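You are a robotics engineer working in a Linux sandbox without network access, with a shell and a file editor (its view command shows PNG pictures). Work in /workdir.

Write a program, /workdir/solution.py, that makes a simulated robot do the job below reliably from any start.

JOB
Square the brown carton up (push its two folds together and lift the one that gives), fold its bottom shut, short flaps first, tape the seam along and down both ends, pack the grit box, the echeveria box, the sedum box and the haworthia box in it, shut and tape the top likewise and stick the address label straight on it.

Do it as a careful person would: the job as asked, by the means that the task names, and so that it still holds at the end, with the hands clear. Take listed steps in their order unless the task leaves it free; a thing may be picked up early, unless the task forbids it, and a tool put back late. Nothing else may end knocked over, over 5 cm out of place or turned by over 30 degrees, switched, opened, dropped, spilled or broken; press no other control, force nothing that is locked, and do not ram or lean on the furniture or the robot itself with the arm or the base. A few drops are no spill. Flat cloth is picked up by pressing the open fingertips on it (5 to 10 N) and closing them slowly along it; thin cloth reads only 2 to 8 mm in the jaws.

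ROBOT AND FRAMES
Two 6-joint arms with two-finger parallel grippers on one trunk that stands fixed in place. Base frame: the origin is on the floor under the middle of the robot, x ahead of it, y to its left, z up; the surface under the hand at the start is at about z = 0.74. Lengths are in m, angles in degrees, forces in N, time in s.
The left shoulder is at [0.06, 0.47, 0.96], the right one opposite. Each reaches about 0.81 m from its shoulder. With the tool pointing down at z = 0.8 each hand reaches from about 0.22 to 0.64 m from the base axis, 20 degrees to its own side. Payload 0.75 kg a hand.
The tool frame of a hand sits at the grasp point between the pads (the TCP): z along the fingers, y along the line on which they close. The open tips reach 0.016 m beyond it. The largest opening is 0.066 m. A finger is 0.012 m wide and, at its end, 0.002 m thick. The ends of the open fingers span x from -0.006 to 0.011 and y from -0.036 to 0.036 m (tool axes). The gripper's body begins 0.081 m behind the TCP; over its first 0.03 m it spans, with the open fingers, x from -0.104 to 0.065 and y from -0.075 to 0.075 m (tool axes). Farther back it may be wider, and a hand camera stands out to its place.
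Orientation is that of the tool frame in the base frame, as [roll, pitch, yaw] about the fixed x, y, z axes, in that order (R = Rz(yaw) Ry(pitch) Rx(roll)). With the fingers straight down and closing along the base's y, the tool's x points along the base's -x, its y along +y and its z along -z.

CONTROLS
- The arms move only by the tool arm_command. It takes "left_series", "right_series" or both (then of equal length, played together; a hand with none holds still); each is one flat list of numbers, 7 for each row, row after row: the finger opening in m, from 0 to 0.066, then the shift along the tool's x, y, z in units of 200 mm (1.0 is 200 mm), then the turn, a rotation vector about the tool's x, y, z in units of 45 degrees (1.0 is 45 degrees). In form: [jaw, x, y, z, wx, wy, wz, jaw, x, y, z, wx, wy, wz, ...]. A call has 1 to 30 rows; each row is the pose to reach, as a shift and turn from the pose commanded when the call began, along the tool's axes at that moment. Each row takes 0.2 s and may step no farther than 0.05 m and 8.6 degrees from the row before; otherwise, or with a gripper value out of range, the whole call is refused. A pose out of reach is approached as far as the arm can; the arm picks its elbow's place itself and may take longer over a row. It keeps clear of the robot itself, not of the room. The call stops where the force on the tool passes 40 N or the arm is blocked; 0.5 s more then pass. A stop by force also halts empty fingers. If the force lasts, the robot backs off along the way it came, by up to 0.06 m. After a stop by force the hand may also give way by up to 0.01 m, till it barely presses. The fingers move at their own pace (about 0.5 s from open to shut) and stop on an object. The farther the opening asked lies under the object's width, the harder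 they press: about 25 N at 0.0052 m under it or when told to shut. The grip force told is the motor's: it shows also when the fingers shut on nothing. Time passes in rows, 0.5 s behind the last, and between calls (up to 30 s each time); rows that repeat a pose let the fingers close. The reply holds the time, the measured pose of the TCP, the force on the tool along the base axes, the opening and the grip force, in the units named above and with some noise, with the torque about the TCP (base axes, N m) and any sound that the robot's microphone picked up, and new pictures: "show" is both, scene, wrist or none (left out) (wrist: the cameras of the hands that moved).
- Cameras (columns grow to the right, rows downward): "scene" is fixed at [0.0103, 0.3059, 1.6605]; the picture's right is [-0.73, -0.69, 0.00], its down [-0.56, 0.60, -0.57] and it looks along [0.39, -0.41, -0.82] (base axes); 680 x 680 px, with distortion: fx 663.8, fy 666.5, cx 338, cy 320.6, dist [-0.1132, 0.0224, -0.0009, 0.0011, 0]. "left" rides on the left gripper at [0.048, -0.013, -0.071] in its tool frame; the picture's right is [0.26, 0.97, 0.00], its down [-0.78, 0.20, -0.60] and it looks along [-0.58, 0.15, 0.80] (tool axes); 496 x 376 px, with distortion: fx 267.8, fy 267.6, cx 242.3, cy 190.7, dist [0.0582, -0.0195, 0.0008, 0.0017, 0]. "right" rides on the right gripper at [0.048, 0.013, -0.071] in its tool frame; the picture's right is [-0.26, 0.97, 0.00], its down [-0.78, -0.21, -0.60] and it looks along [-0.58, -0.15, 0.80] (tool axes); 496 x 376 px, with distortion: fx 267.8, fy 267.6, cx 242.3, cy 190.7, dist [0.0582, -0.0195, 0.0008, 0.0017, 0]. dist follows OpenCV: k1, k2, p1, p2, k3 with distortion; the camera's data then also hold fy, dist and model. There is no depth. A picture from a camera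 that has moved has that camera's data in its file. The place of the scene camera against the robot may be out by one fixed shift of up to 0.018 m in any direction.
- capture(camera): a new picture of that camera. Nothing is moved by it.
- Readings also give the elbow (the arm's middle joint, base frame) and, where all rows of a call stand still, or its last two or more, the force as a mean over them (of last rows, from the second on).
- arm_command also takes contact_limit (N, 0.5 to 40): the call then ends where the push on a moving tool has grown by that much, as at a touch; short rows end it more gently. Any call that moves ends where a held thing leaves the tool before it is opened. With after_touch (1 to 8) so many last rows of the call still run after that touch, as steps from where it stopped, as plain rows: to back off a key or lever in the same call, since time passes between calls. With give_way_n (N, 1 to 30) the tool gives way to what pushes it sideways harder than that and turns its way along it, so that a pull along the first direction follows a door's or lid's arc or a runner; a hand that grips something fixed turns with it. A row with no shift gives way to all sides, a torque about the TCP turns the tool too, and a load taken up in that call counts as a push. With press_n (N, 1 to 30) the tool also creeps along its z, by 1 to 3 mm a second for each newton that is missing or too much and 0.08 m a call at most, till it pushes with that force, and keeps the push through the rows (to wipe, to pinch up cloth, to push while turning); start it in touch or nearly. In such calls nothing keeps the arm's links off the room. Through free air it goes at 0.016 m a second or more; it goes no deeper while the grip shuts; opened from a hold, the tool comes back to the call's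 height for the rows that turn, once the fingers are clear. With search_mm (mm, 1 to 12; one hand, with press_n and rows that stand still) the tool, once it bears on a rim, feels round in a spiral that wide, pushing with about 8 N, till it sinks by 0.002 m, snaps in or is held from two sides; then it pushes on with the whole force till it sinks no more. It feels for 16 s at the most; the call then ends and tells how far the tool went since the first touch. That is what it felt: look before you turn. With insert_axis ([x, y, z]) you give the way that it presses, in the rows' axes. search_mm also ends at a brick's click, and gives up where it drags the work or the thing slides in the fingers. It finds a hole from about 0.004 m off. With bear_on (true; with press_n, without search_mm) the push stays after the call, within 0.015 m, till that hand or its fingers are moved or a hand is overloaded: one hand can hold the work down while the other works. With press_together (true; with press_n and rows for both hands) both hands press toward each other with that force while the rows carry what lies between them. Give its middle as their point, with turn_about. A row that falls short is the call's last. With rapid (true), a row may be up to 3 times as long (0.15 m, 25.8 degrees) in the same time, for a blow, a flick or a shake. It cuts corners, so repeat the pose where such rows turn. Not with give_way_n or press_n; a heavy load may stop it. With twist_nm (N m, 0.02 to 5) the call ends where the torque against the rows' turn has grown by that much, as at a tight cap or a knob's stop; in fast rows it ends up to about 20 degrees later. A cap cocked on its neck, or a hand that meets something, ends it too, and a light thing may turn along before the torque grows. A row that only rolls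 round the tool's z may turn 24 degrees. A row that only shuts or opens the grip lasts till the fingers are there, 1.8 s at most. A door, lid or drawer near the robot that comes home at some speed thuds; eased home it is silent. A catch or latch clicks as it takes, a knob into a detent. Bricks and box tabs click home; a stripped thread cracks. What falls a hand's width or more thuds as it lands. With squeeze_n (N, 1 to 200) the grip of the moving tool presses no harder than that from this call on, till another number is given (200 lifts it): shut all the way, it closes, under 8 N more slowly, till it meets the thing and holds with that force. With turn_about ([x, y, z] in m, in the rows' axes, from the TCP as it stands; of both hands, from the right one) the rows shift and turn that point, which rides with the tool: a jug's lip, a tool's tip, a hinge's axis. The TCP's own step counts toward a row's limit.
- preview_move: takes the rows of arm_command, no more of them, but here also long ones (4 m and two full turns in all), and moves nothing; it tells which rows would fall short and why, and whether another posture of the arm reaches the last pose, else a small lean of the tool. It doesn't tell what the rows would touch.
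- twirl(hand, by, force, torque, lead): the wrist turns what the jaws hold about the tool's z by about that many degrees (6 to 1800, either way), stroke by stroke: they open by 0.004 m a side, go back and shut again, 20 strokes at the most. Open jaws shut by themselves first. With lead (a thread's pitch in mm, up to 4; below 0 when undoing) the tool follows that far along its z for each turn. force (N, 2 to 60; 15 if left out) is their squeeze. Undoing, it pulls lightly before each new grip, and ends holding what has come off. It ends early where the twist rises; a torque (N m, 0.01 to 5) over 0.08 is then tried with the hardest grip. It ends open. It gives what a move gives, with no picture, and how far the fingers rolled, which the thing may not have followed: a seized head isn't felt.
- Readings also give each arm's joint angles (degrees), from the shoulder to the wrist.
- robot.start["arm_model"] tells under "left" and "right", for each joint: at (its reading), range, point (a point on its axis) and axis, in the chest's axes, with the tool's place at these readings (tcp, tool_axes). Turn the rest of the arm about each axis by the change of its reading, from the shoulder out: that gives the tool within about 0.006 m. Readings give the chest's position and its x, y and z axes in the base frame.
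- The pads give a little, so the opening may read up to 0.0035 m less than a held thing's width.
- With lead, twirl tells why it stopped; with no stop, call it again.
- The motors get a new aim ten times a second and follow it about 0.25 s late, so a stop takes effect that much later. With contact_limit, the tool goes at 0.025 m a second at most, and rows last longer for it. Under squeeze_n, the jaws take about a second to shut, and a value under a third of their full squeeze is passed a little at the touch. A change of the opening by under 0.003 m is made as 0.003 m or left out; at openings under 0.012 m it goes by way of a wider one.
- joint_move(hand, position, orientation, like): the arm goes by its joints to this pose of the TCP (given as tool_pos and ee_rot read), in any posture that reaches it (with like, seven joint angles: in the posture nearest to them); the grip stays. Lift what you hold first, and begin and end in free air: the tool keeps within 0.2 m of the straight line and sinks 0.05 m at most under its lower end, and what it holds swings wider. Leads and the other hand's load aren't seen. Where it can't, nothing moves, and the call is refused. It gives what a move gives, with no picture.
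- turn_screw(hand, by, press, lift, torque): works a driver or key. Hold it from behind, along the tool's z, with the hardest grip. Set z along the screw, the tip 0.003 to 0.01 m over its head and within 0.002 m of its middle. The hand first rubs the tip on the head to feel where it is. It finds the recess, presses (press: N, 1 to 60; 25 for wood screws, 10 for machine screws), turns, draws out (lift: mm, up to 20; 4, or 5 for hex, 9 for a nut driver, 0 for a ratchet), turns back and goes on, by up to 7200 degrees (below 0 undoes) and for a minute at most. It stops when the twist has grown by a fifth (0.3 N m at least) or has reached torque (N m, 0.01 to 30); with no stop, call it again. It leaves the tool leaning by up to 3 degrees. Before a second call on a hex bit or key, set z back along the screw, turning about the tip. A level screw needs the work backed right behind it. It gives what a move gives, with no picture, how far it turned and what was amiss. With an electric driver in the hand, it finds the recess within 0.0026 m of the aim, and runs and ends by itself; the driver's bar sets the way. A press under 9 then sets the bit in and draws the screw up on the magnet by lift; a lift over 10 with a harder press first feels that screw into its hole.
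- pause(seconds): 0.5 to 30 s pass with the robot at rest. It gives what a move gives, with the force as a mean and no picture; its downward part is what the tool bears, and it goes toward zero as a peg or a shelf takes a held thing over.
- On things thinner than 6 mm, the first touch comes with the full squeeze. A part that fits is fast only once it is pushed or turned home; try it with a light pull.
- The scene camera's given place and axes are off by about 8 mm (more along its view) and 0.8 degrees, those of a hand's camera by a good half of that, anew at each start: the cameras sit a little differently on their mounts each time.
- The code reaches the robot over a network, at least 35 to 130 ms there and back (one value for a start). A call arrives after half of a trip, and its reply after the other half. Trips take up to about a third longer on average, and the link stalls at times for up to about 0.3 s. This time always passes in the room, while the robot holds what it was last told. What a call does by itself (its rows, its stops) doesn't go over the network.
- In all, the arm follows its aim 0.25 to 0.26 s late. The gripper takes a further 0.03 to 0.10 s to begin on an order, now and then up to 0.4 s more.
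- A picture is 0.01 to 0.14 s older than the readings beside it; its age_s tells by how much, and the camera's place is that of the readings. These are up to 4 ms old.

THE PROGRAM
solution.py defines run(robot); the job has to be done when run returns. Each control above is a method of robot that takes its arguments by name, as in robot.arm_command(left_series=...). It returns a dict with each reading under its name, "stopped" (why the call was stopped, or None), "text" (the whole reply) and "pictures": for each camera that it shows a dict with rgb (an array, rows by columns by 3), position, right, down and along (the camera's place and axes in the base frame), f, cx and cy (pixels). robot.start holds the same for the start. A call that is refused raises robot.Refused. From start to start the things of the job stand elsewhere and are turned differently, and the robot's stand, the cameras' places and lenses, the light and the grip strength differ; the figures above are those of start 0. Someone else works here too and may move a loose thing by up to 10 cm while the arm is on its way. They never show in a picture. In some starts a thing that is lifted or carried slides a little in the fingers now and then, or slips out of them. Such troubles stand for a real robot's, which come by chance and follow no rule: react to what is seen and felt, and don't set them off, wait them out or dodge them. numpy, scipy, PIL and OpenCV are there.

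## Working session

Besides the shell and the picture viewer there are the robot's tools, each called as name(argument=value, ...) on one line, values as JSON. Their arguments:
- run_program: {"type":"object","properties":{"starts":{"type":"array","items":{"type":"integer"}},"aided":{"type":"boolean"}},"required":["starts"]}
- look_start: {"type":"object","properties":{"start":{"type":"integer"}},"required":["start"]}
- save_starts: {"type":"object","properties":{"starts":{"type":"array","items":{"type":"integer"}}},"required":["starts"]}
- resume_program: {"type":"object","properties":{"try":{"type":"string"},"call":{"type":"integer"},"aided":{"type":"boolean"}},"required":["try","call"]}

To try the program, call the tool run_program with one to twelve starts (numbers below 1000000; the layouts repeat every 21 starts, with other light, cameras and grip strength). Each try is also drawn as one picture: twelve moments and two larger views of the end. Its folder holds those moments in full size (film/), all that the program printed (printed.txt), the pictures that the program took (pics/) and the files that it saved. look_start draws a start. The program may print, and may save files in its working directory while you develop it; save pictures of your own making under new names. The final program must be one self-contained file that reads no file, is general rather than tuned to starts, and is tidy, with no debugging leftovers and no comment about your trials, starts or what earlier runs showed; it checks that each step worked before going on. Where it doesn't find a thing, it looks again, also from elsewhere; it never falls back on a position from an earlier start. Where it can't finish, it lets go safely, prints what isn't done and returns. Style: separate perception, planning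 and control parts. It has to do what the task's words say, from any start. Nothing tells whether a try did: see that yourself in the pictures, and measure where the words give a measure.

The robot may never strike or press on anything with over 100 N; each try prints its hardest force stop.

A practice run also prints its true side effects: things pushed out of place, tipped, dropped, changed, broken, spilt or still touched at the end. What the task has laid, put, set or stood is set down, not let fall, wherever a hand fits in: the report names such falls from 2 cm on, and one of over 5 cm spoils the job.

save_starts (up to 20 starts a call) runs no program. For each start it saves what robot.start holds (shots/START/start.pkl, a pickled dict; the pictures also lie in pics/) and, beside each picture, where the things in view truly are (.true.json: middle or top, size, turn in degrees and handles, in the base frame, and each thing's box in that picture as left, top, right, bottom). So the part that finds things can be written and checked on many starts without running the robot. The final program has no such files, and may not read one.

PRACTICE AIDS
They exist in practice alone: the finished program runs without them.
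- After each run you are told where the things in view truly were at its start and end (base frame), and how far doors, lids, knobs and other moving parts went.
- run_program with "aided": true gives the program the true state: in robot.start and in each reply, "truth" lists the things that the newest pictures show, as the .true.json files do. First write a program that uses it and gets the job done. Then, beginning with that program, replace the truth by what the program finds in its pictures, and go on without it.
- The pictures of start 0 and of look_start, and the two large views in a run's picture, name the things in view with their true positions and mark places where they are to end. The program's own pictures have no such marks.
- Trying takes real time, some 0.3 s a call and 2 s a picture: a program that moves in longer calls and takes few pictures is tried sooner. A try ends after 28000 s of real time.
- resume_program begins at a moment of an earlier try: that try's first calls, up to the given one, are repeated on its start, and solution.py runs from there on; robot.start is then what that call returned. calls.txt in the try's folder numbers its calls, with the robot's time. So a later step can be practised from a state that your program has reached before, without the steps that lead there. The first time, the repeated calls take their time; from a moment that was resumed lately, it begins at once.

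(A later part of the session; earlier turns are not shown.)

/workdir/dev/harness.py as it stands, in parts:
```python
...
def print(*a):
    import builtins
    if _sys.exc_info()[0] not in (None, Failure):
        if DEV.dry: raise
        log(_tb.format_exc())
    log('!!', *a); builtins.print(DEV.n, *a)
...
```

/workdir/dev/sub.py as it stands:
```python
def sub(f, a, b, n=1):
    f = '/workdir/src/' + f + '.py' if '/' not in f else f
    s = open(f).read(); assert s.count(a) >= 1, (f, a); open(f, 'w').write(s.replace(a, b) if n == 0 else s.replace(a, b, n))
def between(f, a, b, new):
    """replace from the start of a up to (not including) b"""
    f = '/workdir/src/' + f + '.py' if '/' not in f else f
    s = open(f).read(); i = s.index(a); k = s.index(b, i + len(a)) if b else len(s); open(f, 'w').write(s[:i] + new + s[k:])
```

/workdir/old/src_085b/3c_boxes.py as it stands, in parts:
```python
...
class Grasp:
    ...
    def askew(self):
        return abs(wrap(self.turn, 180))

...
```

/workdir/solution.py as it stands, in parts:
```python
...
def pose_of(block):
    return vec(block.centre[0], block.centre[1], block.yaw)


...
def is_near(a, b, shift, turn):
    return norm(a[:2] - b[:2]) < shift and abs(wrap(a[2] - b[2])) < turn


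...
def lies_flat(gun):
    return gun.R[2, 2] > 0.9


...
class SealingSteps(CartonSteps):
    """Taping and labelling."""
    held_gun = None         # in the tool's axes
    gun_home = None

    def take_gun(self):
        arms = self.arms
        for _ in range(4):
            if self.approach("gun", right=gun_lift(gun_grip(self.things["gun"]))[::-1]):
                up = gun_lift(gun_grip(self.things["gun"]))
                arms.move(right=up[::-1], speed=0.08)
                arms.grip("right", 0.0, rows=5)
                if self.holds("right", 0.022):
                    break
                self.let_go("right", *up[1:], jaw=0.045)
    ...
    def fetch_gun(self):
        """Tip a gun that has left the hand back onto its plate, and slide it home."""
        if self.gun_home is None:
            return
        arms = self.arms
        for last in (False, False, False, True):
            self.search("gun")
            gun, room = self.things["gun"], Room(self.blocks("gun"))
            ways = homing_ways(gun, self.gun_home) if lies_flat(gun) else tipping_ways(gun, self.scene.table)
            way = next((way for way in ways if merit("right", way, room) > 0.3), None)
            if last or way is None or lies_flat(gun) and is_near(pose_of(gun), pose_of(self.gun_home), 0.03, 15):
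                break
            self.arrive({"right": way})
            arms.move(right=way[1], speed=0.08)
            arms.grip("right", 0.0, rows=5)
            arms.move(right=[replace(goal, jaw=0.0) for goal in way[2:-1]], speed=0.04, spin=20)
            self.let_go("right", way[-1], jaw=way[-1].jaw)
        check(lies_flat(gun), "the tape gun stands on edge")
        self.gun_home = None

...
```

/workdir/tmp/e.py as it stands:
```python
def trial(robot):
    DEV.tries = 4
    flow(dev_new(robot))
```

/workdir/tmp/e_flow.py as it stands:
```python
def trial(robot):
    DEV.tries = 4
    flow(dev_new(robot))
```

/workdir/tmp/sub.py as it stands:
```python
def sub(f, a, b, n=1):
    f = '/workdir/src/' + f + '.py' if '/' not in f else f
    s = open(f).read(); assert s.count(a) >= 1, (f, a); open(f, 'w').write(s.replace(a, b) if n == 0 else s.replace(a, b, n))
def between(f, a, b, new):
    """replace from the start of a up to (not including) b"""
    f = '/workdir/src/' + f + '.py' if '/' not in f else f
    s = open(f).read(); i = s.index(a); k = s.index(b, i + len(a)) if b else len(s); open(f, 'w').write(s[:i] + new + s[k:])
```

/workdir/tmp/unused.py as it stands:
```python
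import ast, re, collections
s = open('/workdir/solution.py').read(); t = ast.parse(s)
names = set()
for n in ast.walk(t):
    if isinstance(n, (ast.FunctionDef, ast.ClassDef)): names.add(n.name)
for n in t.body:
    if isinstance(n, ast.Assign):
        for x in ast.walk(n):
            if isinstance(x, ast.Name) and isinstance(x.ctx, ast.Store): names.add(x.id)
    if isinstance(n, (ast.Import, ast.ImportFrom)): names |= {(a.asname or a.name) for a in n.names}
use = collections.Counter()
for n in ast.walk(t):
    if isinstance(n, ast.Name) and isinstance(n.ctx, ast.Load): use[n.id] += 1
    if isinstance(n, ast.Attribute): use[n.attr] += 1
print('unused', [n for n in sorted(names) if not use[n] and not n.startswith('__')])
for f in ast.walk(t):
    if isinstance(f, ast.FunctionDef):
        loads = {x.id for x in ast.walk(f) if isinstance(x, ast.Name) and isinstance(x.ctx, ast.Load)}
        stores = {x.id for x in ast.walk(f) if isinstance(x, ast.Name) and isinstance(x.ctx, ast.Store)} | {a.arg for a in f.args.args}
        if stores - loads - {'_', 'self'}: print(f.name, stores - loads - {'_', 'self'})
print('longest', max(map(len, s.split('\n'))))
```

View /workdir/tmp/m2.png

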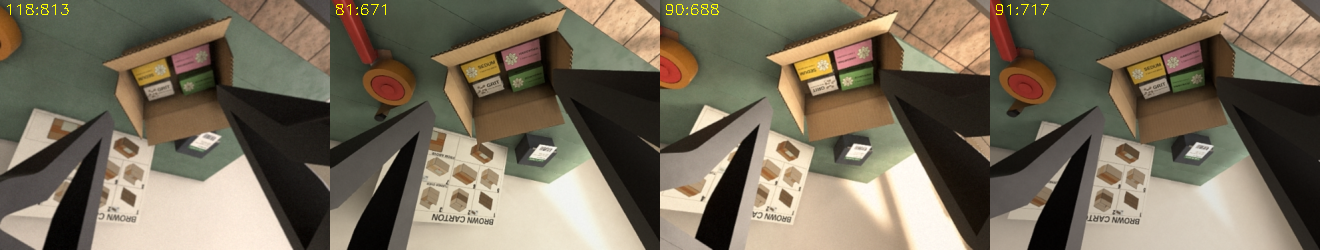

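```bash
cd /workdir && sed -n 1,45p solution.py && grep -n -i -E "truth|debug|trial|\bstart [0-9]|\brun [0-9]|TODO|seed|aided|imwrite|\.save|np\.load|pickle|sleep" solution.py; echo ---; grep -n "print(" solution.py; echo ---; grep -n "#" solution.py | grep -v "# -----" | cut -c1-150 | head -120
```

```text
"""Erect a flat carton, tape its bottom, pack four boxes, tape its top and label it.

Lengths are in m, angles in degrees, forces in N; places are in the base frame.
The file has five parts: geometry, perception, planning, control and the job.
"""
import copy
import itertools
import math
from contextlib import suppress
from dataclasses import dataclass, field, replace
from functools import cached_property, lru_cache, partial

import cv2
import numpy as np
from scipy.spatial.distance import cdist
from scipy.spatial.transform import Rotation

HANDS = ("left", "right")
OTHER = {"left": "right", "right": "left"}
TABLE = 0.74
OPEN = 0.066
TIP = 0.016


class Failure(Exception):
    """A step that could not be done."""


# ----------------------------------------------------------------------------
# Geometry and arm kinematics
# ----------------------------------------------------------------------------

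def vec(*values):
    return np.array(values, float)


UP = vec(0, 0, 1)


def norm(v):
    return float(np.linalg.norm(v))


def unit(v):
    v = np.asarray(v, float)
692:                for trial in (best + move, best - move):
693:                    if (value := score(trial)) > height:
694:                        best, height = trial, value
---
2892:            print(f"Not done: the tape does not seem to run {where}.")
2927:            print("The label sits askew.")
2956:                print(f"While backing out, {failure}.")
2979:                print(f"Could not {what}: {failure}.")
2990:    print("Not done: " + "; ".join(what for what, _ in steps) + "." if steps else "The job is done.")
---
30:# Geometry and arm kinematics
227:# Perception: cameras and self-calibration
453:# Perception: the things of the job
523:    pose: np.ndarray                    # x, y and yaw of its middle
524:    skew: float = 0.0                   # how far its end walls are from square
525:    flaps: tuple = (0, 0, 0, 0)         # how far each flap round the mouth leans in
526:    least: tuple = (-3, -60, -3, -60)   # how little it can, as it is creased
527:    taped: int = 0                      # how often the gun has been run over these flaps
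565:# Perception: matching shapes to pictures
568:# A colour is a stretch in the plane of View.colours, from its pale to its deep end, and a width.
732:# Perception: finding the things
733:#
734:# Each finder returns the thing and its sureness, which is over 1 where it truly shows.
1024:# Planning: the robot's shape, clearances and postures
1248:# Planning: the hands' ways through each step
1734:# Planning: where and how the boxes are taken and put
1887:# Control
1914:    point: np.ndarray = field(default_factory=lambda: vec(0, 0, TIP))      # where it pushes
1920:    goal: Goal          # where the tool truly is to be
1921:    q: np.ndarray       # the true joint angles for that
1922:    sent: Goal          # the pose that the robot was last told
1923:    drift: np.ndarray   # which way each joint last moved, from -1 to 1
1935:        self.trail = []         # the goals that each hand has had since it was last in free air
2189:# The job
2362:    held_box = None         # the hand, the name and the grasp
2363:    drawn = ()              # the names of the boxes that have been drawn out of nooks
2520:    base = None             # where its lower wall lay when it opened
2744:    held_gun = None         # in the tool's axes
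```

```bash
cd /workdir && ./py - <<'E'
from sub import *
sub('5_job', '''    gun_home = None

    def take_gun''', '''    gun_home = None
    flaws = ()              # what has come out badly and cannot be made good

    def take_gun''')
sub('5_job', '''            print(f"Not done: the tape does not seem to run {where}.")''', '''            self.flaws += (f"run the tape {where}",)''')
sub('5_job', '''            print("The label sits askew.")''', '''            self.flaws += ("set the label straight",)''')
sub('5_job', '''    print("Not done: " + "; ".join(what for what, _ in steps) + "." if steps else "The job is done.")''',
'''    undone = [*job.flaws, *(what for what, _ in steps)]
    print("Not done: " + "; ".join(undone) + "." if undone else "The job is done.")''')
sub('5_job', '''            if last or way is None or lies_flat(gun) and is_near(pose_of(gun), pose_of(self.gun_home), 0.03, 15):
''', '''            at_home = lies_flat(gun) and is_near(pose_of(gun), pose_of(self.gun_home), 0.03, 15)
            if last or way is None or at_home:
''')
E
cp tmp/e_flow.py tmp/e.py && timeout 500 ./go 13 4 2>&1 | tail -4; python3 dev/build.py && python3 tmp/unused.py; diff old/solution_098.py solution.py; cp solution.py old/solution_099.py; mkdir -p old/src_099 && cp src/* old/src_099/
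```

```text
   MOCK: arms 27 mm apart after call 498 rows spread the top flaps ['spread_flaps', 'move', 'arm_command']
866 ALL DONE
866 end at call 866 real 31 s
dry run ok, calls up to 866
unused ['run']
longest 111
2745a2746
>     flaws = ()              # what has come out badly and cannot be made good
2826c2827,2828
<             if last or way is None or lies_flat(gun) and is_near(pose_of(gun), pose_of(self.gun_home), 0.03, 15):
---
>             at_home = lies_flat(gun) and is_near(pose_of(gun), pose_of(self.gun_home), 0.03, 15)
>             if last or way is None or at_home:
2892c2894
<             print(f"Not done: the tape does not seem to run {where}.")
---
>             self.flaws += (f"run the tape {where}",)
2927c2929
<             print("The label sits askew.")
---
>             self.flaws += ("set the label straight",)
2990c2992,2993
<     print("Not done: " + "; ".join(what for what, _ in steps) + "." if steps else "The job is done.")
---
>     undone = [*job.flaws, *(what for what, _ in steps)]
>     print("Not done: " + "; ".join(undone) + "." if undone else "The job is done.")
```

run_program(starts=[92,93,94,99,100,101,102,119])

```text
start 92: the program ran to its end; ended at 1448 s after 964 calls; force stops 0; side effects: none; picture: runs/099_start92/film.png
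truly, at the start (base frame, m): brown carton middle [0.48, -0.105, 0.742], turned -90.0 degrees; grit box middle [0.548, 0.219, 0.756], turned 84.0 degrees; brown carton inside top [0.438, -0.105, 0.818], turned -90.0 degrees; echeveria box middle [0.349, 0.087, 0.76], turned -48.0 degrees; sedum box middle [0.379, 0.201, 0.76], turned -173.0 degrees; haworthia box middle [0.478, 0.089, 0.76], turned -103.0 degrees; address label middle [0.628, 0.12, 0.815], turned -90.0 degrees; brown carton front bottom flap middle [0.394, -0.105, 0.742], turned to 0.0 degrees (shut 90.0, open 0.0); brown carton back bottom flap middle [0.394, -0.255, 0.751], turned to 0.0 degrees (shut 90.0, open 0.0); brown carton left bottom flap middle [0.398, -0.07, 0.748], turned to 0.0 degrees (shut 90.0, open 0.0); brown carton back wall middle [0.48, -0.255, 0.751], turned to 178.0 degrees (shut 90.0, open 0.0); brown carton left wall middle [0.48, -0.07, 0.748], turned to 2.0 degrees (shut 90.0, open 0.0); brown carton right bottom flap middle [0.398, -0.29, 0.744], turned to -0.0 degrees (shut 90.0, open 0.0); brown carton right wall middle [0.48, -0.29, 0.744], turned to 2.0 degrees (shut 90.0, open 0.0); brown carton front top flap middle [0.566, -0.105, 0.742], turned to 0.0 degrees (shut 90.0, open 0.0); brown carton left top flap middle [0.562, -0.07, 0.748], turned to 0.0 degrees (shut 90.0, open 0.0)
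truly, at the end (base frame, m): brown carton middle [0.463, -0.118, 0.79], turned -44.0 degrees; address label middle [0.431, -0.145, 0.84], turned -133.0 degrees; red tape gun middle [0.526, -0.506, 0.769], turned 12.0 degrees; brown carton back top flap middle [0.378, -0.196, 0.838], turned to 90.2 degrees (shut 90.0, open 0.0); brown carton right top flap middle [0.461, -0.221, 0.834], turned to 90.0 degrees (shut 90.0, open 0.0); brown carton back wall middle [0.352, -0.224, 0.79], turned to 88.0 degrees (shut 90.0, open 0.0); brown carton right wall middle [0.487, -0.249, 0.79], turned to 92.0 degrees (shut 90.0, open 0.0); brown carton front top flap middle [0.436, -0.145, 0.838], turned to 90.3 degrees (shut 90.0, open 0.0)
truly, parts that move: brown carton front bottom flap turns from 90 (shut) to 0 (open) degrees: 0 at the start, -0.5 to 90.3 on the way, 90 at the end; brown carton back bottom flap turns from 90 (shut) to 0 (open) degrees: 0 at the start, -2.5 to 90.3 on the way, 90 at the end; brown carton left bottom flap turns from 90 (shut) to 0 (open) degrees: 0 at the start, 0 to 132.9 on the way, 89.7 at the end; brown carton back wall turns from 90 (shut) to 0 (open) degrees: 178 at the start, 45 to 178 on the way, 88 at the end; brown carton left wall turns from 90 (shut) to 0 (open) degrees: 2 at the start, 2 to 135 on the way, 92 at the end; brown carton right bottom flap turns from 90 (shut) to 0 (open) degrees: -0 at the start, -0 to 131.7 on the way, 89.7 at the end; brown carton right wall turns from 90 (shut) to 0 (open) degrees: 2 at the start, 2 to 135 on the way, 92 at the end; brown carton front top flap turns from 90 (shut) to 0 (open) degrees: 0 at the start, -43.8 to 90.3 on the way, 90.3 at the end
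The job is done.

start 93: the program ran to its end; ended at 1351 s after 879 calls; force stops 0; side effects: none; picture: runs/099_start93/film.png
truly, at the start (base frame, m): brown carton middle [0.516, -0.14, 0.742], turned -85.0 degrees; grit box middle [0.593, 0.194, 0.756], turned 179.0 degrees; brown carton inside top [0.474, -0.144, 0.818], turned -85.0 degrees; echeveria box middle [0.419, 0.085, 0.76], turned 107.0 degrees; sedum box middle [0.444, 0.263, 0.76], turned 156.0 degrees; haworthia box middle [0.52, 0.103, 0.76], turned 40.0 degrees; address label middle [0.623, 0.072, 0.815], turned -100.0 degrees; brown carton left bottom flap middle [0.431, -0.112, 0.748], turned to 0.0 degrees (shut 90.0, open 0.0); brown carton front bottom flap middle [0.43, -0.148, 0.742], turned to 0.0 degrees (shut 90.0, open 0.0); brown carton back bottom flap middle [0.443, -0.297, 0.751], turned to 0.0 degrees (shut 90.0, open 0.0); brown carton left wall middle [0.513, -0.105, 0.748], turned to 2.0 degrees (shut 90.0, open 0.0); brown carton right bottom flap middle [0.45, -0.332, 0.744], turned to -0.0 degrees (shut 90.0, open 0.0); label feeder middle [0.655, 0.066, 0.777], turned -100.0 degrees; brown carton back wall middle [0.529, -0.289, 0.751], turned to 178.0 degrees (shut 90.0, open 0.0); brown carton right wall middle [0.532, -0.325, 0.744], turned to 2.0 degrees (shut 90.0, open 0.0); brown carton left top flap middle [0.595, -0.098, 0.748], turned to 0.0 degrees (shut 90.0, open 0.0)
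truly, at the end (base frame, m): brown carton middle [0.472, -0.105, 0.79], turned -43.0 degrees; address label middle [0.44, -0.134, 0.84], turned -133.0 degrees; red tape gun middle [0.536, -0.514, 0.769], turned 3.0 degrees; brown carton back top flap middle [0.389, -0.185, 0.838], turned to 90.2 degrees (shut 90.0, open 0.0); brown carton right top flap middle [0.472, -0.209, 0.834], turned to 89.9 degrees (shut 90.0, open 0.0); brown carton back wall middle [0.363, -0.213, 0.79], turned to 87.9 degrees (shut 90.0, open 0.0); brown carton right wall middle [0.499, -0.236, 0.79], turned to 92.1 degrees (shut 90.0, open 0.0)
truly, parts that move: brown carton left bottom flap turns from 90 (shut) to 0 (open) degrees: 0 at the start, 0 to 131.1 on the way, 89.7 at the end; brown carton front bottom flap turns from 90 (shut) to 0 (open) degrees: 0 at the start, -2 to 90.3 on the way, 90 at the end; brown carton back bottom flap turns from 90 (shut) to 0 (open) degrees: 0 at the start, -2.6 to 90.3 on the way, 90 at the end; brown carton left wall turns from 90 (shut) to 0 (open) degrees: 2 at the start, 2 to 135 on the way, 92.1 at the end; brown carton right bottom flap turns from 90 (shut) to 0 (open) degrees: -0 at the start, -0 to 128.3 on the way, 89.7 at the end; brown carton back wall turns from 90 (shut) to 0 (open) degrees: 178 at the start, 45 to 178 on the way, 87.9 at the end; brown carton right wall turns from 90 (shut) to 0 (open) degrees: 2 at the start, 2 to 135 on the way, 92.1 at the end; brown carton left top flap turns from 90 (shut) to 0 (open) degrees: 0 at the start, 0 to 126.9 on the way, 89.9 at the end
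The job is done.

start 94: the program ran to its end; ended at 732 s after 546 calls; force stops 0; side effects: none; picture: runs/099_start94/film.png
truly, at the start (base frame, m): brown carton middle [0.44, -0.105, 0.742], turned -76.0 degrees; grit box middle [0.581, 0.243, 0.756], turned -111.0 degrees; brown carton inside top [0.399, -0.115, 0.818], turned -76.0 degrees; echeveria box middle [0.383, 0.095, 0.76], turned -169.0 degrees; sedum box middle [0.444, 0.252, 0.76], turned 82.0 degrees; haworthia box middle [0.525, 0.133, 0.76], turned 48.0 degrees; address label middle [0.667, 0.105, 0.815], turned -87.0 degrees; brown carton left bottom flap middle [0.352, -0.091, 0.748], turned to 0.0 degrees (shut 90.0, open 0.0); brown carton front bottom flap middle [0.356, -0.126, 0.742], turned to 0.0 degrees (shut 90.0, open 0.0); brown carton left wall middle [0.432, -0.071, 0.748], turned to 2.0 degrees (shut 90.0, open 0.0); brown carton back bottom flap middle [0.392, -0.271, 0.751], turned to 0.0 degrees (shut 90.0, open 0.0); brown carton back wall middle [0.476, -0.25, 0.751], turned to 178.0 degrees (shut 90.0, open 0.0); brown carton left top flap middle [0.512, -0.051, 0.748], turned to 0.0 degrees (shut 90.0, open 0.0); brown carton right bottom flap middle [0.405, -0.304, 0.744], turned to -0.0 degrees (shut 90.0, open 0.0); brown carton front top flap middle [0.524, -0.084, 0.742], turned to 0.0 degrees (shut 90.0, open 0.0); brown carton right wall middle [0.485, -0.285, 0.744], turned to 2.0 degrees (shut 90.0, open 0.0)
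truly, at the end (base frame, m): brown carton middle [0.348, 0.107, 0.742], turned -67.0 degrees; grit box middle [0.581, 0.243, 0.756], turned -111.0 degrees; brown carton inside top [0.309, 0.091, 0.818], turned -67.0 degrees; echeveria box middle [0.378, 0.324, 0.76], turned -119.0 degrees; sedum box middle [0.45, 0.288, 0.76], turned 68.0 degrees; haworthia box middle [0.528, 0.355, 0.76], turned 46.0 degrees; address label middle [0.667, 0.105, 0.815], turned -87.0 degrees; red tape gun middle [0.597, -0.526, 0.769], turned -1.0 degrees; brown carton left top flap middle [0.404, 0.186, 0.789], turned to 0.2 degrees (shut 90.0, open 0.0)
truly, parts that move: brown carton left bottom flap turns from 90 (shut) to 0 (open) degrees: 0 at the start, 0 to 0 on the way, 0 at the end; brown carton front bottom flap turns from 90 (shut) to 0 (open) degrees: 0 at the start, 0 to 0.3 on the way, 0.3 at the end; brown carton left wall turns from 90 (shut) to 0 (open) degrees: 2 at the start, 2 to 89.7 on the way, 35.4 at the end; brown carton back bottom flap turns from 90 (shut) to 0 (open) degrees: 0 at the start, 0 to 0.1 on the way, 0.1 at the end; brown carton back wall turns from 90 (shut) to 0 (open) degrees: 178 at the start, 90.3 to 178 on the way, 144.6 at the end; brown carton left top flap turns from 90 (shut) to 0 (open) degrees: 0 at the start, 0 to 0.2 on the way, 0.2 at the end; brown carton right bottom flap turns from 90 (shut) to 0 (open) degrees: -0 at the start, -0 to 0.2 on the way, 0.2 at the end; brown carton front top flap turns from 90 (shut) to 0 (open) degrees: 0 at the start, 0 to 0.1 on the way, 0.1 at the end
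Could not square the carton up: a move was stopped: stopped in row 10 (right hand): the arm was blocked (hand on something outside); the commanded pose is now the measured one.
Could not stand it bottom up: the carton has moved.
Could not stand it bottom up: a move was stopped: right hand out of reach, approached as far as the arm can.
Could not stand it bottom up: the fingers have missed the carton's wall.
Could not stand it bottom up: a move was stopped: right hand out of reach, approached as far as the arm can.
Could not stand it bottom up: a move was stopped: right hand out of reach, approached as far as the arm can.
Could not stand it bottom up: the fingers have missed the carton's wall.
Not done: stand it bottom up; fold the short bottom flaps; shut and tape the bottom; see the tape gun home; turn the carton over; spread the top flaps; pack the grit box; pack the echeveria box; pack the sedum box; pack the haworthia box; see where the carton stands; fold the short top flaps; shut and tape the top; stick the label on; see the tape gun home; take the hands away.

start 99: the program ran to its end; ended at 1257 s after 847 calls; force stops 0; side effects: none; picture: runs/099_start99/film.png
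truly, at the start (base frame, m): brown carton middle [0.48, -0.155, 0.742], turned -90.0 degrees; grit box middle [0.39, 0.123, 0.756], turned 133.0 degrees; brown carton inside top [0.438, -0.155, 0.818], turned -90.0 degrees; echeveria box middle [0.631, 0.172, 0.76], turned -7.0 degrees; sedum box middle [0.515, 0.208, 0.76], turned 31.0 degrees; haworthia box middle [0.513, 0.071, 0.76], turned 163.0 degrees; address label middle [0.628, 0.07, 0.815], turned -90.0 degrees; brown carton left bottom flap middle [0.398, -0.12, 0.748], turned to 0.0 degrees (shut 90.0, open 0.0); brown carton front bottom flap middle [0.394, -0.155, 0.742], turned to 0.0 degrees (shut 90.0, open 0.0); brown carton left wall middle [0.48, -0.12, 0.748], turned to 2.0 degrees (shut 90.0, open 0.0); brown carton back bottom flap middle [0.394, -0.305, 0.751], turned to 0.0 degrees (shut 90.0, open 0.0); brown carton right bottom flap middle [0.397, -0.34, 0.744], turned to -0.0 degrees (shut 90.0, open 0.0); brown carton back wall middle [0.48, -0.305, 0.751], turned to 178.0 degrees (shut 90.0, open 0.0); brown carton left top flap middle [0.562, -0.12, 0.748], turned to 0.0 degrees (shut 90.0, open 0.0); brown carton front top flap middle [0.566, -0.155, 0.742], turned to 0.0 degrees (shut 90.0, open 0.0); brown carton right wall middle [0.48, -0.34, 0.744], turned to 2.0 degrees (shut 90.0, open 0.0)
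truly, at the end (base frame, m): brown carton middle [0.48, -0.108, 0.79], turned -44.0 degrees; address label middle [0.447, -0.135, 0.84], turned -134.0 degrees; red tape gun middle [0.532, -0.579, 0.769], turned 26.0 degrees; brown carton back top flap middle [0.396, -0.187, 0.838], turned to 90.2 degrees (shut 90.0, open 0.0); brown carton right top flap middle [0.479, -0.211, 0.834], turned to 90.0 degrees (shut 90.0, open 0.0); brown carton back wall middle [0.37, -0.214, 0.79], turned to 87.6 degrees (shut 90.0, open 0.0); brown carton right wall middle [0.506, -0.238, 0.79], turned to 92.4 degrees (shut 90.0, open 0.0)
truly, parts that move: brown carton left bottom flap turns from 90 (shut) to 0 (open) degrees: 0 at the start, 0 to 137.2 on the way, 89.7 at the end; brown carton front bottom flap turns from 90 (shut) to 0 (open) degrees: 0 at the start, -1.5 to 90.3 on the way, 90 at the end; brown carton left wall turns from 90 (shut) to 0 (open) degrees: 2 at the start, 2 to 135 on the way, 92.4 at the end; brown carton back bottom flap turns from 90 (shut) to 0 (open) degrees: 0 at the start, -1.6 to 90.3 on the way, 90 at the end; brown carton right bottom flap turns from 90 (shut) to 0 (open) degrees: -0 at the start, -0 to 130.2 on the way, 89.7 at the end; brown carton back wall turns from 90 (shut) to 0 (open) degrees: 178 at the start, 45 to 178 on the way, 87.6 at the end; brown carton left top flap turns from 90 (shut) to 0 (open) degrees: 0 at the start, 0 to 127 on the way, 90 at the end; brown carton front top flap turns from 90 (shut) to 0 (open) degrees: 0 at the start, -46.9 to 90.3 on the way, 90.3 at the end
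Could not shut and tape the bottom: a move was stopped: stopped in row 11 (right hand): the held thing left the tool; the commanded pose is now the measured one.
While backing out, the tape gun has left the hand.
The job is done.

start 100: the program ran to its end; ended at 1338 s after 915 calls; force stops 0; side effects: none; picture: runs/099_start100/film.png
truly, at the start (base frame, m): brown carton middle [0.421, -0.11, 0.742], turned -94.0 degrees; grit box middle [0.462, 0.215, 0.756], turned 92.0 degrees; brown carton inside top [0.379, -0.107, 0.818], turned -94.0 degrees; echeveria box middle [0.399, 0.086, 0.76], turned -21.0 degrees; sedum box middle [0.579, 0.234, 0.76], turned 44.0 degrees; haworthia box middle [0.542, 0.077, 0.76], turned 66.0 degrees; address label middle [0.646, 0.071, 0.815], turned -68.0 degrees; brown carton left bottom flap middle [0.341, -0.069, 0.748], turned to 0.0 degrees (shut 90.0, open 0.0); brown carton front bottom flap middle [0.335, -0.104, 0.742], turned to 0.0 degrees (shut 90.0, open 0.0); brown carton left wall middle [0.423, -0.075, 0.748], turned to 2.0 degrees (shut 90.0, open 0.0); brown carton back bottom flap middle [0.325, -0.254, 0.751], turned to 0.0 degrees (shut 90.0, open 0.0); brown carton back wall middle [0.411, -0.259, 0.751], turned to 178.0 degrees (shut 90.0, open 0.0); brown carton right bottom flap middle [0.326, -0.289, 0.744], turned to -0.0 degrees (shut 90.0, open 0.0); brown carton left top flap middle [0.505, -0.08, 0.748], turned to 0.0 degrees (shut 90.0, open 0.0); brown carton front top flap middle [0.507, -0.115, 0.742], turned to 0.0 degrees (shut 90.0, open 0.0); brown carton right wall middle [0.409, -0.295, 0.744], turned to 2.0 degrees (shut 90.0, open 0.0)
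truly, at the end (base frame, m): brown carton middle [0.475, -0.104, 0.79], turned -44.0 degrees; address label middle [0.444, -0.13, 0.84], turned -137.0 degrees; red tape gun middle [0.557, -0.534, 0.769], turned 7.0 degrees; brown carton back top flap middle [0.391, -0.184, 0.838], turned to 90.2 degrees (shut 90.0, open 0.0); brown carton right top flap middle [0.474, -0.208, 0.834], turned to 90.0 degrees (shut 90.0, open 0.0); brown carton back wall middle [0.365, -0.211, 0.79], turned to 88.2 degrees (shut 90.0, open 0.0); brown carton right wall middle [0.5, -0.236, 0.79], turned to 91.8 degrees (shut 90.0, open 0.0)
truly, parts that move: brown carton left bottom flap turns from 90 (shut) to 0 (open) degrees: 0 at the start, 0 to 131.5 on the way, 89.7 at the end; brown carton front bottom flap turns from 90 (shut) to 0 (open) degrees: 0 at the start, -0.1 to 90.3 on the way, 90 at the end; brown carton left wall turns from 90 (shut) to 0 (open) degrees: 2 at the start, 2 to 135 on the way, 91.8 at the end; brown carton back bottom flap turns from 90 (shut) to 0 (open) degrees: 0 at the start, -2.5 to 90.3 on the way, 90 at the end; brown carton back wall turns from 90 (shut) to 0 (open) degrees: 178 at the start, 45 to 178 on the way, 88.2 at the end; brown carton right bottom flap turns from 90 (shut) to 0 (open) degrees: -0 at the start, -0 to 131.4 on the way, 89.7 at the end; brown carton left top flap turns from 90 (shut) to 0 (open) degrees: 0 at the start, 0 to 126.9 on the way, 90 at the end; brown carton front top flap turns from 90 (shut) to 0 (open) degrees: 0 at the start, -42.6 to 90.3 on the way, 90.3 at the end
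Could not shut and tape the bottom: a move was stopped: stopped in row 7 (right hand): the held thing left the tool; the commanded pose is now the measured one.
While backing out, the tape gun has left the hand.
The job is done.

start 101: the program ran to its end; ended at 1216 s after 789 calls; force stops 0; side effects: none; picture: runs/099_start101/film.png
truly, at the start (base frame, m): brown carton middle [0.467, -0.12, 0.742], turned -76.0 degrees; grit box middle [0.533, 0.162, 0.756], turned -110.0 degrees; brown carton inside top [0.427, -0.129, 0.818], turned -76.0 degrees; echeveria box middle [0.41, 0.105, 0.76], turned 63.0 degrees; sedum box middle [0.422, 0.241, 0.76], turned 100.0 degrees; haworthia box middle [0.535, 0.271, 0.76], turned -25.0 degrees; address label middle [0.667, 0.208, 0.815], turned -62.0 degrees; brown carton left bottom flap middle [0.379, -0.105, 0.748], turned to 0.0 degrees (shut 90.0, open 0.0); brown carton front bottom flap middle [0.384, -0.14, 0.742], turned to 0.0 degrees (shut 90.0, open 0.0); brown carton left wall middle [0.459, -0.085, 0.748], turned to 2.0 degrees (shut 90.0, open 0.0); brown carton left top flap middle [0.539, -0.066, 0.748], turned to 0.0 degrees (shut 90.0, open 0.0); brown carton front top flap middle [0.551, -0.099, 0.742], turned to 0.0 degrees (shut 90.0, open 0.0); brown carton back bottom flap middle [0.419, -0.286, 0.751], turned to 0.0 degrees (shut 90.0, open 0.0); brown carton back wall middle [0.503, -0.265, 0.751], turned to 178.0 degrees (shut 90.0, open 0.0); brown carton back top flap middle [0.587, -0.245, 0.751], turned to 0.0 degrees (shut 90.0, open 0.0)
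truly, at the end (base frame, m): brown carton middle [0.481, -0.095, 0.79], turned -45.0 degrees; address label middle [0.45, -0.118, 0.841], turned -136.0 degrees; brown carton right top flap middle [0.477, -0.199, 0.834], turned to 90.0 degrees (shut 90.0, open 0.0); brown carton back top flap middle [0.394, -0.172, 0.838], turned to 90.2 degrees (shut 90.0, open 0.0); red tape gun middle [0.581, -0.434, 0.769], turned 12.0 degrees; brown carton back wall middle [0.367, -0.199, 0.79], turned to 87.9 degrees (shut 90.0, open 0.0); brown carton right wall middle [0.502, -0.227, 0.79], turned to 92.1 degrees (shut 90.0, open 0.0)
truly, parts that move: brown carton left bottom flap turns from 90 (shut) to 0 (open) degrees: 0 at the start, 0 to 133.1 on the way, 89.7 at the end; brown carton front bottom flap turns from 90 (shut) to 0 (open) degrees: 0 at the start, -0.2 to 90.3 on the way, 90 at the end; brown carton left wall turns from 90 (shut) to 0 (open) degrees: 2 at the start, 2 to 135 on the way, 92.1 at the end; brown carton left top flap turns from 90 (shut) to 0 (open) degrees: 0 at the start, 0 to 126.9 on the way, 90 at the end; brown carton front top flap turns from 90 (shut) to 0 (open) degrees: 0 at the start, -42.4 to 90.3 on the way, 90.3 at the end; brown carton back bottom flap turns from 90 (shut) to 0 (open) degrees: 0 at the start, -0.6 to 90.3 on the way, 90 at the end; brown carton back wall turns from 90 (shut) to 0 (open) degrees: 178 at the start, 45 to 178 on the way, 87.9 at the end; brown carton back top flap turns from 90 (shut) to 0 (open) degrees: 0 at the start, -72.8 to 90.3 on the way, 90.2 at the end
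The job is done.

start 102: the program ran to its end; ended at 1280 s after 839 calls; force stops 0; side effects: none; picture: runs/099_start102/film.png
truly, at the start (base frame, m): brown carton middle [0.489, -0.033, 0.742], turned -74.0 degrees; grit box middle [0.289, 0.307, 0.756], turned -157.0 degrees; brown carton inside top [0.449, -0.045, 0.818], turned -74.0 degrees; echeveria box middle [0.346, 0.147, 0.76], turned -1.0 degrees; sedum box middle [0.483, 0.316, 0.76], turned -99.0 degrees; haworthia box middle [0.502, 0.22, 0.76], turned -12.0 degrees; address label middle [0.632, 0.138, 0.815], turned -81.0 degrees; brown carton left bottom flap middle [0.4, -0.022, 0.748], turned to 0.0 degrees (shut 90.0, open 0.0); brown carton front bottom flap middle [0.406, -0.057, 0.742], turned to 0.0 degrees (shut 90.0, open 0.0); brown carton left wall middle [0.479, 0.001, 0.748], turned to 2.0 degrees (shut 90.0, open 0.0); brown carton back bottom flap middle [0.449, -0.201, 0.751], turned to 0.0 degrees (shut 90.0, open 0.0); brown carton left top flap middle [0.558, 0.024, 0.748], turned to 0.0 degrees (shut 90.0, open 0.0); brown carton back wall middle [0.532, -0.177, 0.751], turned to 178.0 degrees (shut 90.0, open 0.0); brown carton right bottom flap middle [0.462, -0.234, 0.744], turned to -0.0 degrees (shut 90.0, open 0.0); brown carton front top flap middle [0.572, -0.008, 0.742], turned to 0.0 degrees (shut 90.0, open 0.0); brown carton right wall middle [0.542, -0.211, 0.744], turned to 2.0 degrees (shut 90.0, open 0.0)
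truly, at the end (base frame, m): brown carton middle [0.461, -0.109, 0.79], turned -47.0 degrees; address label middle [0.428, -0.135, 0.84], turned -136.0 degrees; brown carton right top flap middle [0.455, -0.213, 0.834], turned to 89.9 degrees (shut 90.0, open 0.0); brown carton back top flap middle [0.373, -0.185, 0.838], turned to 90.2 degrees (shut 90.0, open 0.0); red tape gun middle [0.551, -0.422, 0.769], turned 22.0 degrees; brown carton back wall middle [0.346, -0.211, 0.79], turned to 87.9 degrees (shut 90.0, open 0.0); brown carton right wall middle [0.48, -0.241, 0.79], turned to 92.1 degrees (shut 90.0, open 0.0)
truly, parts that move: brown carton left bottom flap turns from 90 (shut) to 0 (open) degrees: 0 at the start, 0 to 135.7 on the way, 89.7 at the end; brown carton front bottom flap turns from 90 (shut) to 0 (open) degrees: 0 at the start, -1.7 to 90.3 on the way, 90 at the end; brown carton left wall turns from 90 (shut) to 0 (open) degrees: 2 at the start, 2 to 135 on the way, 92.1 at the end; brown carton back bottom flap turns from 90 (shut) to 0 (open) degrees: 0 at the start, -1.6 to 90.3 on the way, 90 at the end; brown carton left top flap turns from 90 (shut) to 0 (open) degrees: 0 at the start, 0 to 127 on the way, 89.9 at the end; brown carton back wall turns from 90 (shut) to 0 (open) degrees: 178 at the start, 45 to 178 on the way, 87.9 at the end; brown carton right bottom flap turns from 90 (shut) to 0 (open) degrees: -0 at the start, -0 to 131.9 on the way, 89.7 at the end; brown carton front top flap turns from 90 (shut) to 0 (open) degrees: 0 at the start, -47.5 to 90.2 on the way, 90.2 at the end
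The job is done.

start 119: the program ran to its end; ended at 1296 s after 874 calls; force stops 0; side effects: none; picture: runs/099_start119/film.png
truly, at the start (base frame, m): brown carton middle [0.49, -0.086, 0.742], turned -94.0 degrees; grit box middle [0.445, 0.189, 0.756], turned 165.0 degrees; brown carton inside top [0.448, -0.083, 0.818], turned -94.0 degrees; echeveria box middle [0.421, 0.079, 0.76], turned 0.0 degrees; sedum box middle [0.336, 0.214, 0.76], turned 69.0 degrees; haworthia box middle [0.547, 0.096, 0.76], turned -31.0 degrees; address label middle [0.669, 0.128, 0.815], turned -74.0 degrees; brown carton front bottom flap middle [0.404, -0.079, 0.742], turned to 0.0 degrees (shut 90.0, open 0.0); brown carton left bottom flap middle [0.41, -0.045, 0.748], turned to 0.0 degrees (shut 90.0, open 0.0); brown carton back bottom flap middle [0.393, -0.229, 0.751], turned to 0.0 degrees (shut 90.0, open 0.0); brown carton right bottom flap middle [0.394, -0.264, 0.744], turned to -0.0 degrees (shut 90.0, open 0.0); brown carton left wall middle [0.492, -0.051, 0.748], turned to 2.0 degrees (shut 90.0, open 0.0); brown carton back wall middle [0.479, -0.235, 0.751], turned to 178.0 degrees (shut 90.0, open 0.0); brown carton right wall middle [0.476, -0.27, 0.744], turned to 2.0 degrees (shut 90.0, open 0.0); brown carton left top flap middle [0.575, -0.057, 0.748], turned to 0.0 degrees (shut 90.0, open 0.0); brown carton front top flap middle [0.576, -0.092, 0.742], turned to 0.0 degrees (shut 90.0, open 0.0)
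truly, at the end (base frame, m): brown carton middle [0.46, -0.107, 0.79], turned -44.0 degrees; address label middle [0.425, -0.137, 0.84], turned -138.0 degrees; brown carton right top flap middle [0.459, -0.21, 0.834], turned to 90.0 degrees (shut 90.0, open 0.0); brown carton back top flap middle [0.376, -0.186, 0.838], turned to 90.2 degrees (shut 90.0, open 0.0); red tape gun middle [0.578, -0.531, 0.769], turned 17.0 degrees; brown carton back wall middle [0.35, -0.213, 0.79], turned to 87.9 degrees (shut 90.0, open 0.0); brown carton right wall middle [0.485, -0.238, 0.79], turned to 92.1 degrees (shut 90.0, open 0.0); brown carton front top flap middle [0.434, -0.134, 0.838], turned to 90.3 degrees (shut 90.0, open 0.0)
truly, parts that move: brown carton front bottom flap turns from 90 (shut) to 0 (open) degrees: 0 at the start, -1.7 to 90.3 on the way, 90 at the end; brown carton left bottom flap turns from 90 (shut) to 0 (open) degrees: 0 at the start, 0 to 133.1 on the way, 89.7 at the end; brown carton back bottom flap turns from 90 (shut) to 0 (open) degrees: 0 at the start, -3 to 90.3 on the way, 90 at the end; brown carton right bottom flap turns from 90 (shut) to 0 (open) degrees: -0 at the start, -0 to 132.4 on the way, 89.7 at the end; brown carton left wall turns from 90 (shut) to 0 (open) degrees: 2 at the start, 2 to 135 on the way, 92.1 at the end; brown carton back wall turns from 90 (shut) to 0 (open) degrees: 178 at the start, 45 to 178 on the way, 87.9 at the end; brown carton right wall turns from 90 (shut) to 0 (open) degrees: 2 at the start, 2 to 135 on the way, 92.1 at the end; brown carton left top flap turns from 90 (shut) to 0 (open) degrees: 0 at the start, 0 to 127 on the way, 90 at the end
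The job is done.
```

```bash
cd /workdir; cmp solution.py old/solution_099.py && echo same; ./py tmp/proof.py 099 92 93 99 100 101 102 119
```

```text
same
92 [368, 440, 954]
93 [393, 466, 810, 871]
99 [449, 779, 838]
100 [419, 526, 846, 907]
101 [336, 398, 723, 781]
102 [398, 830]
119 [422, 483, 802, 861]
```

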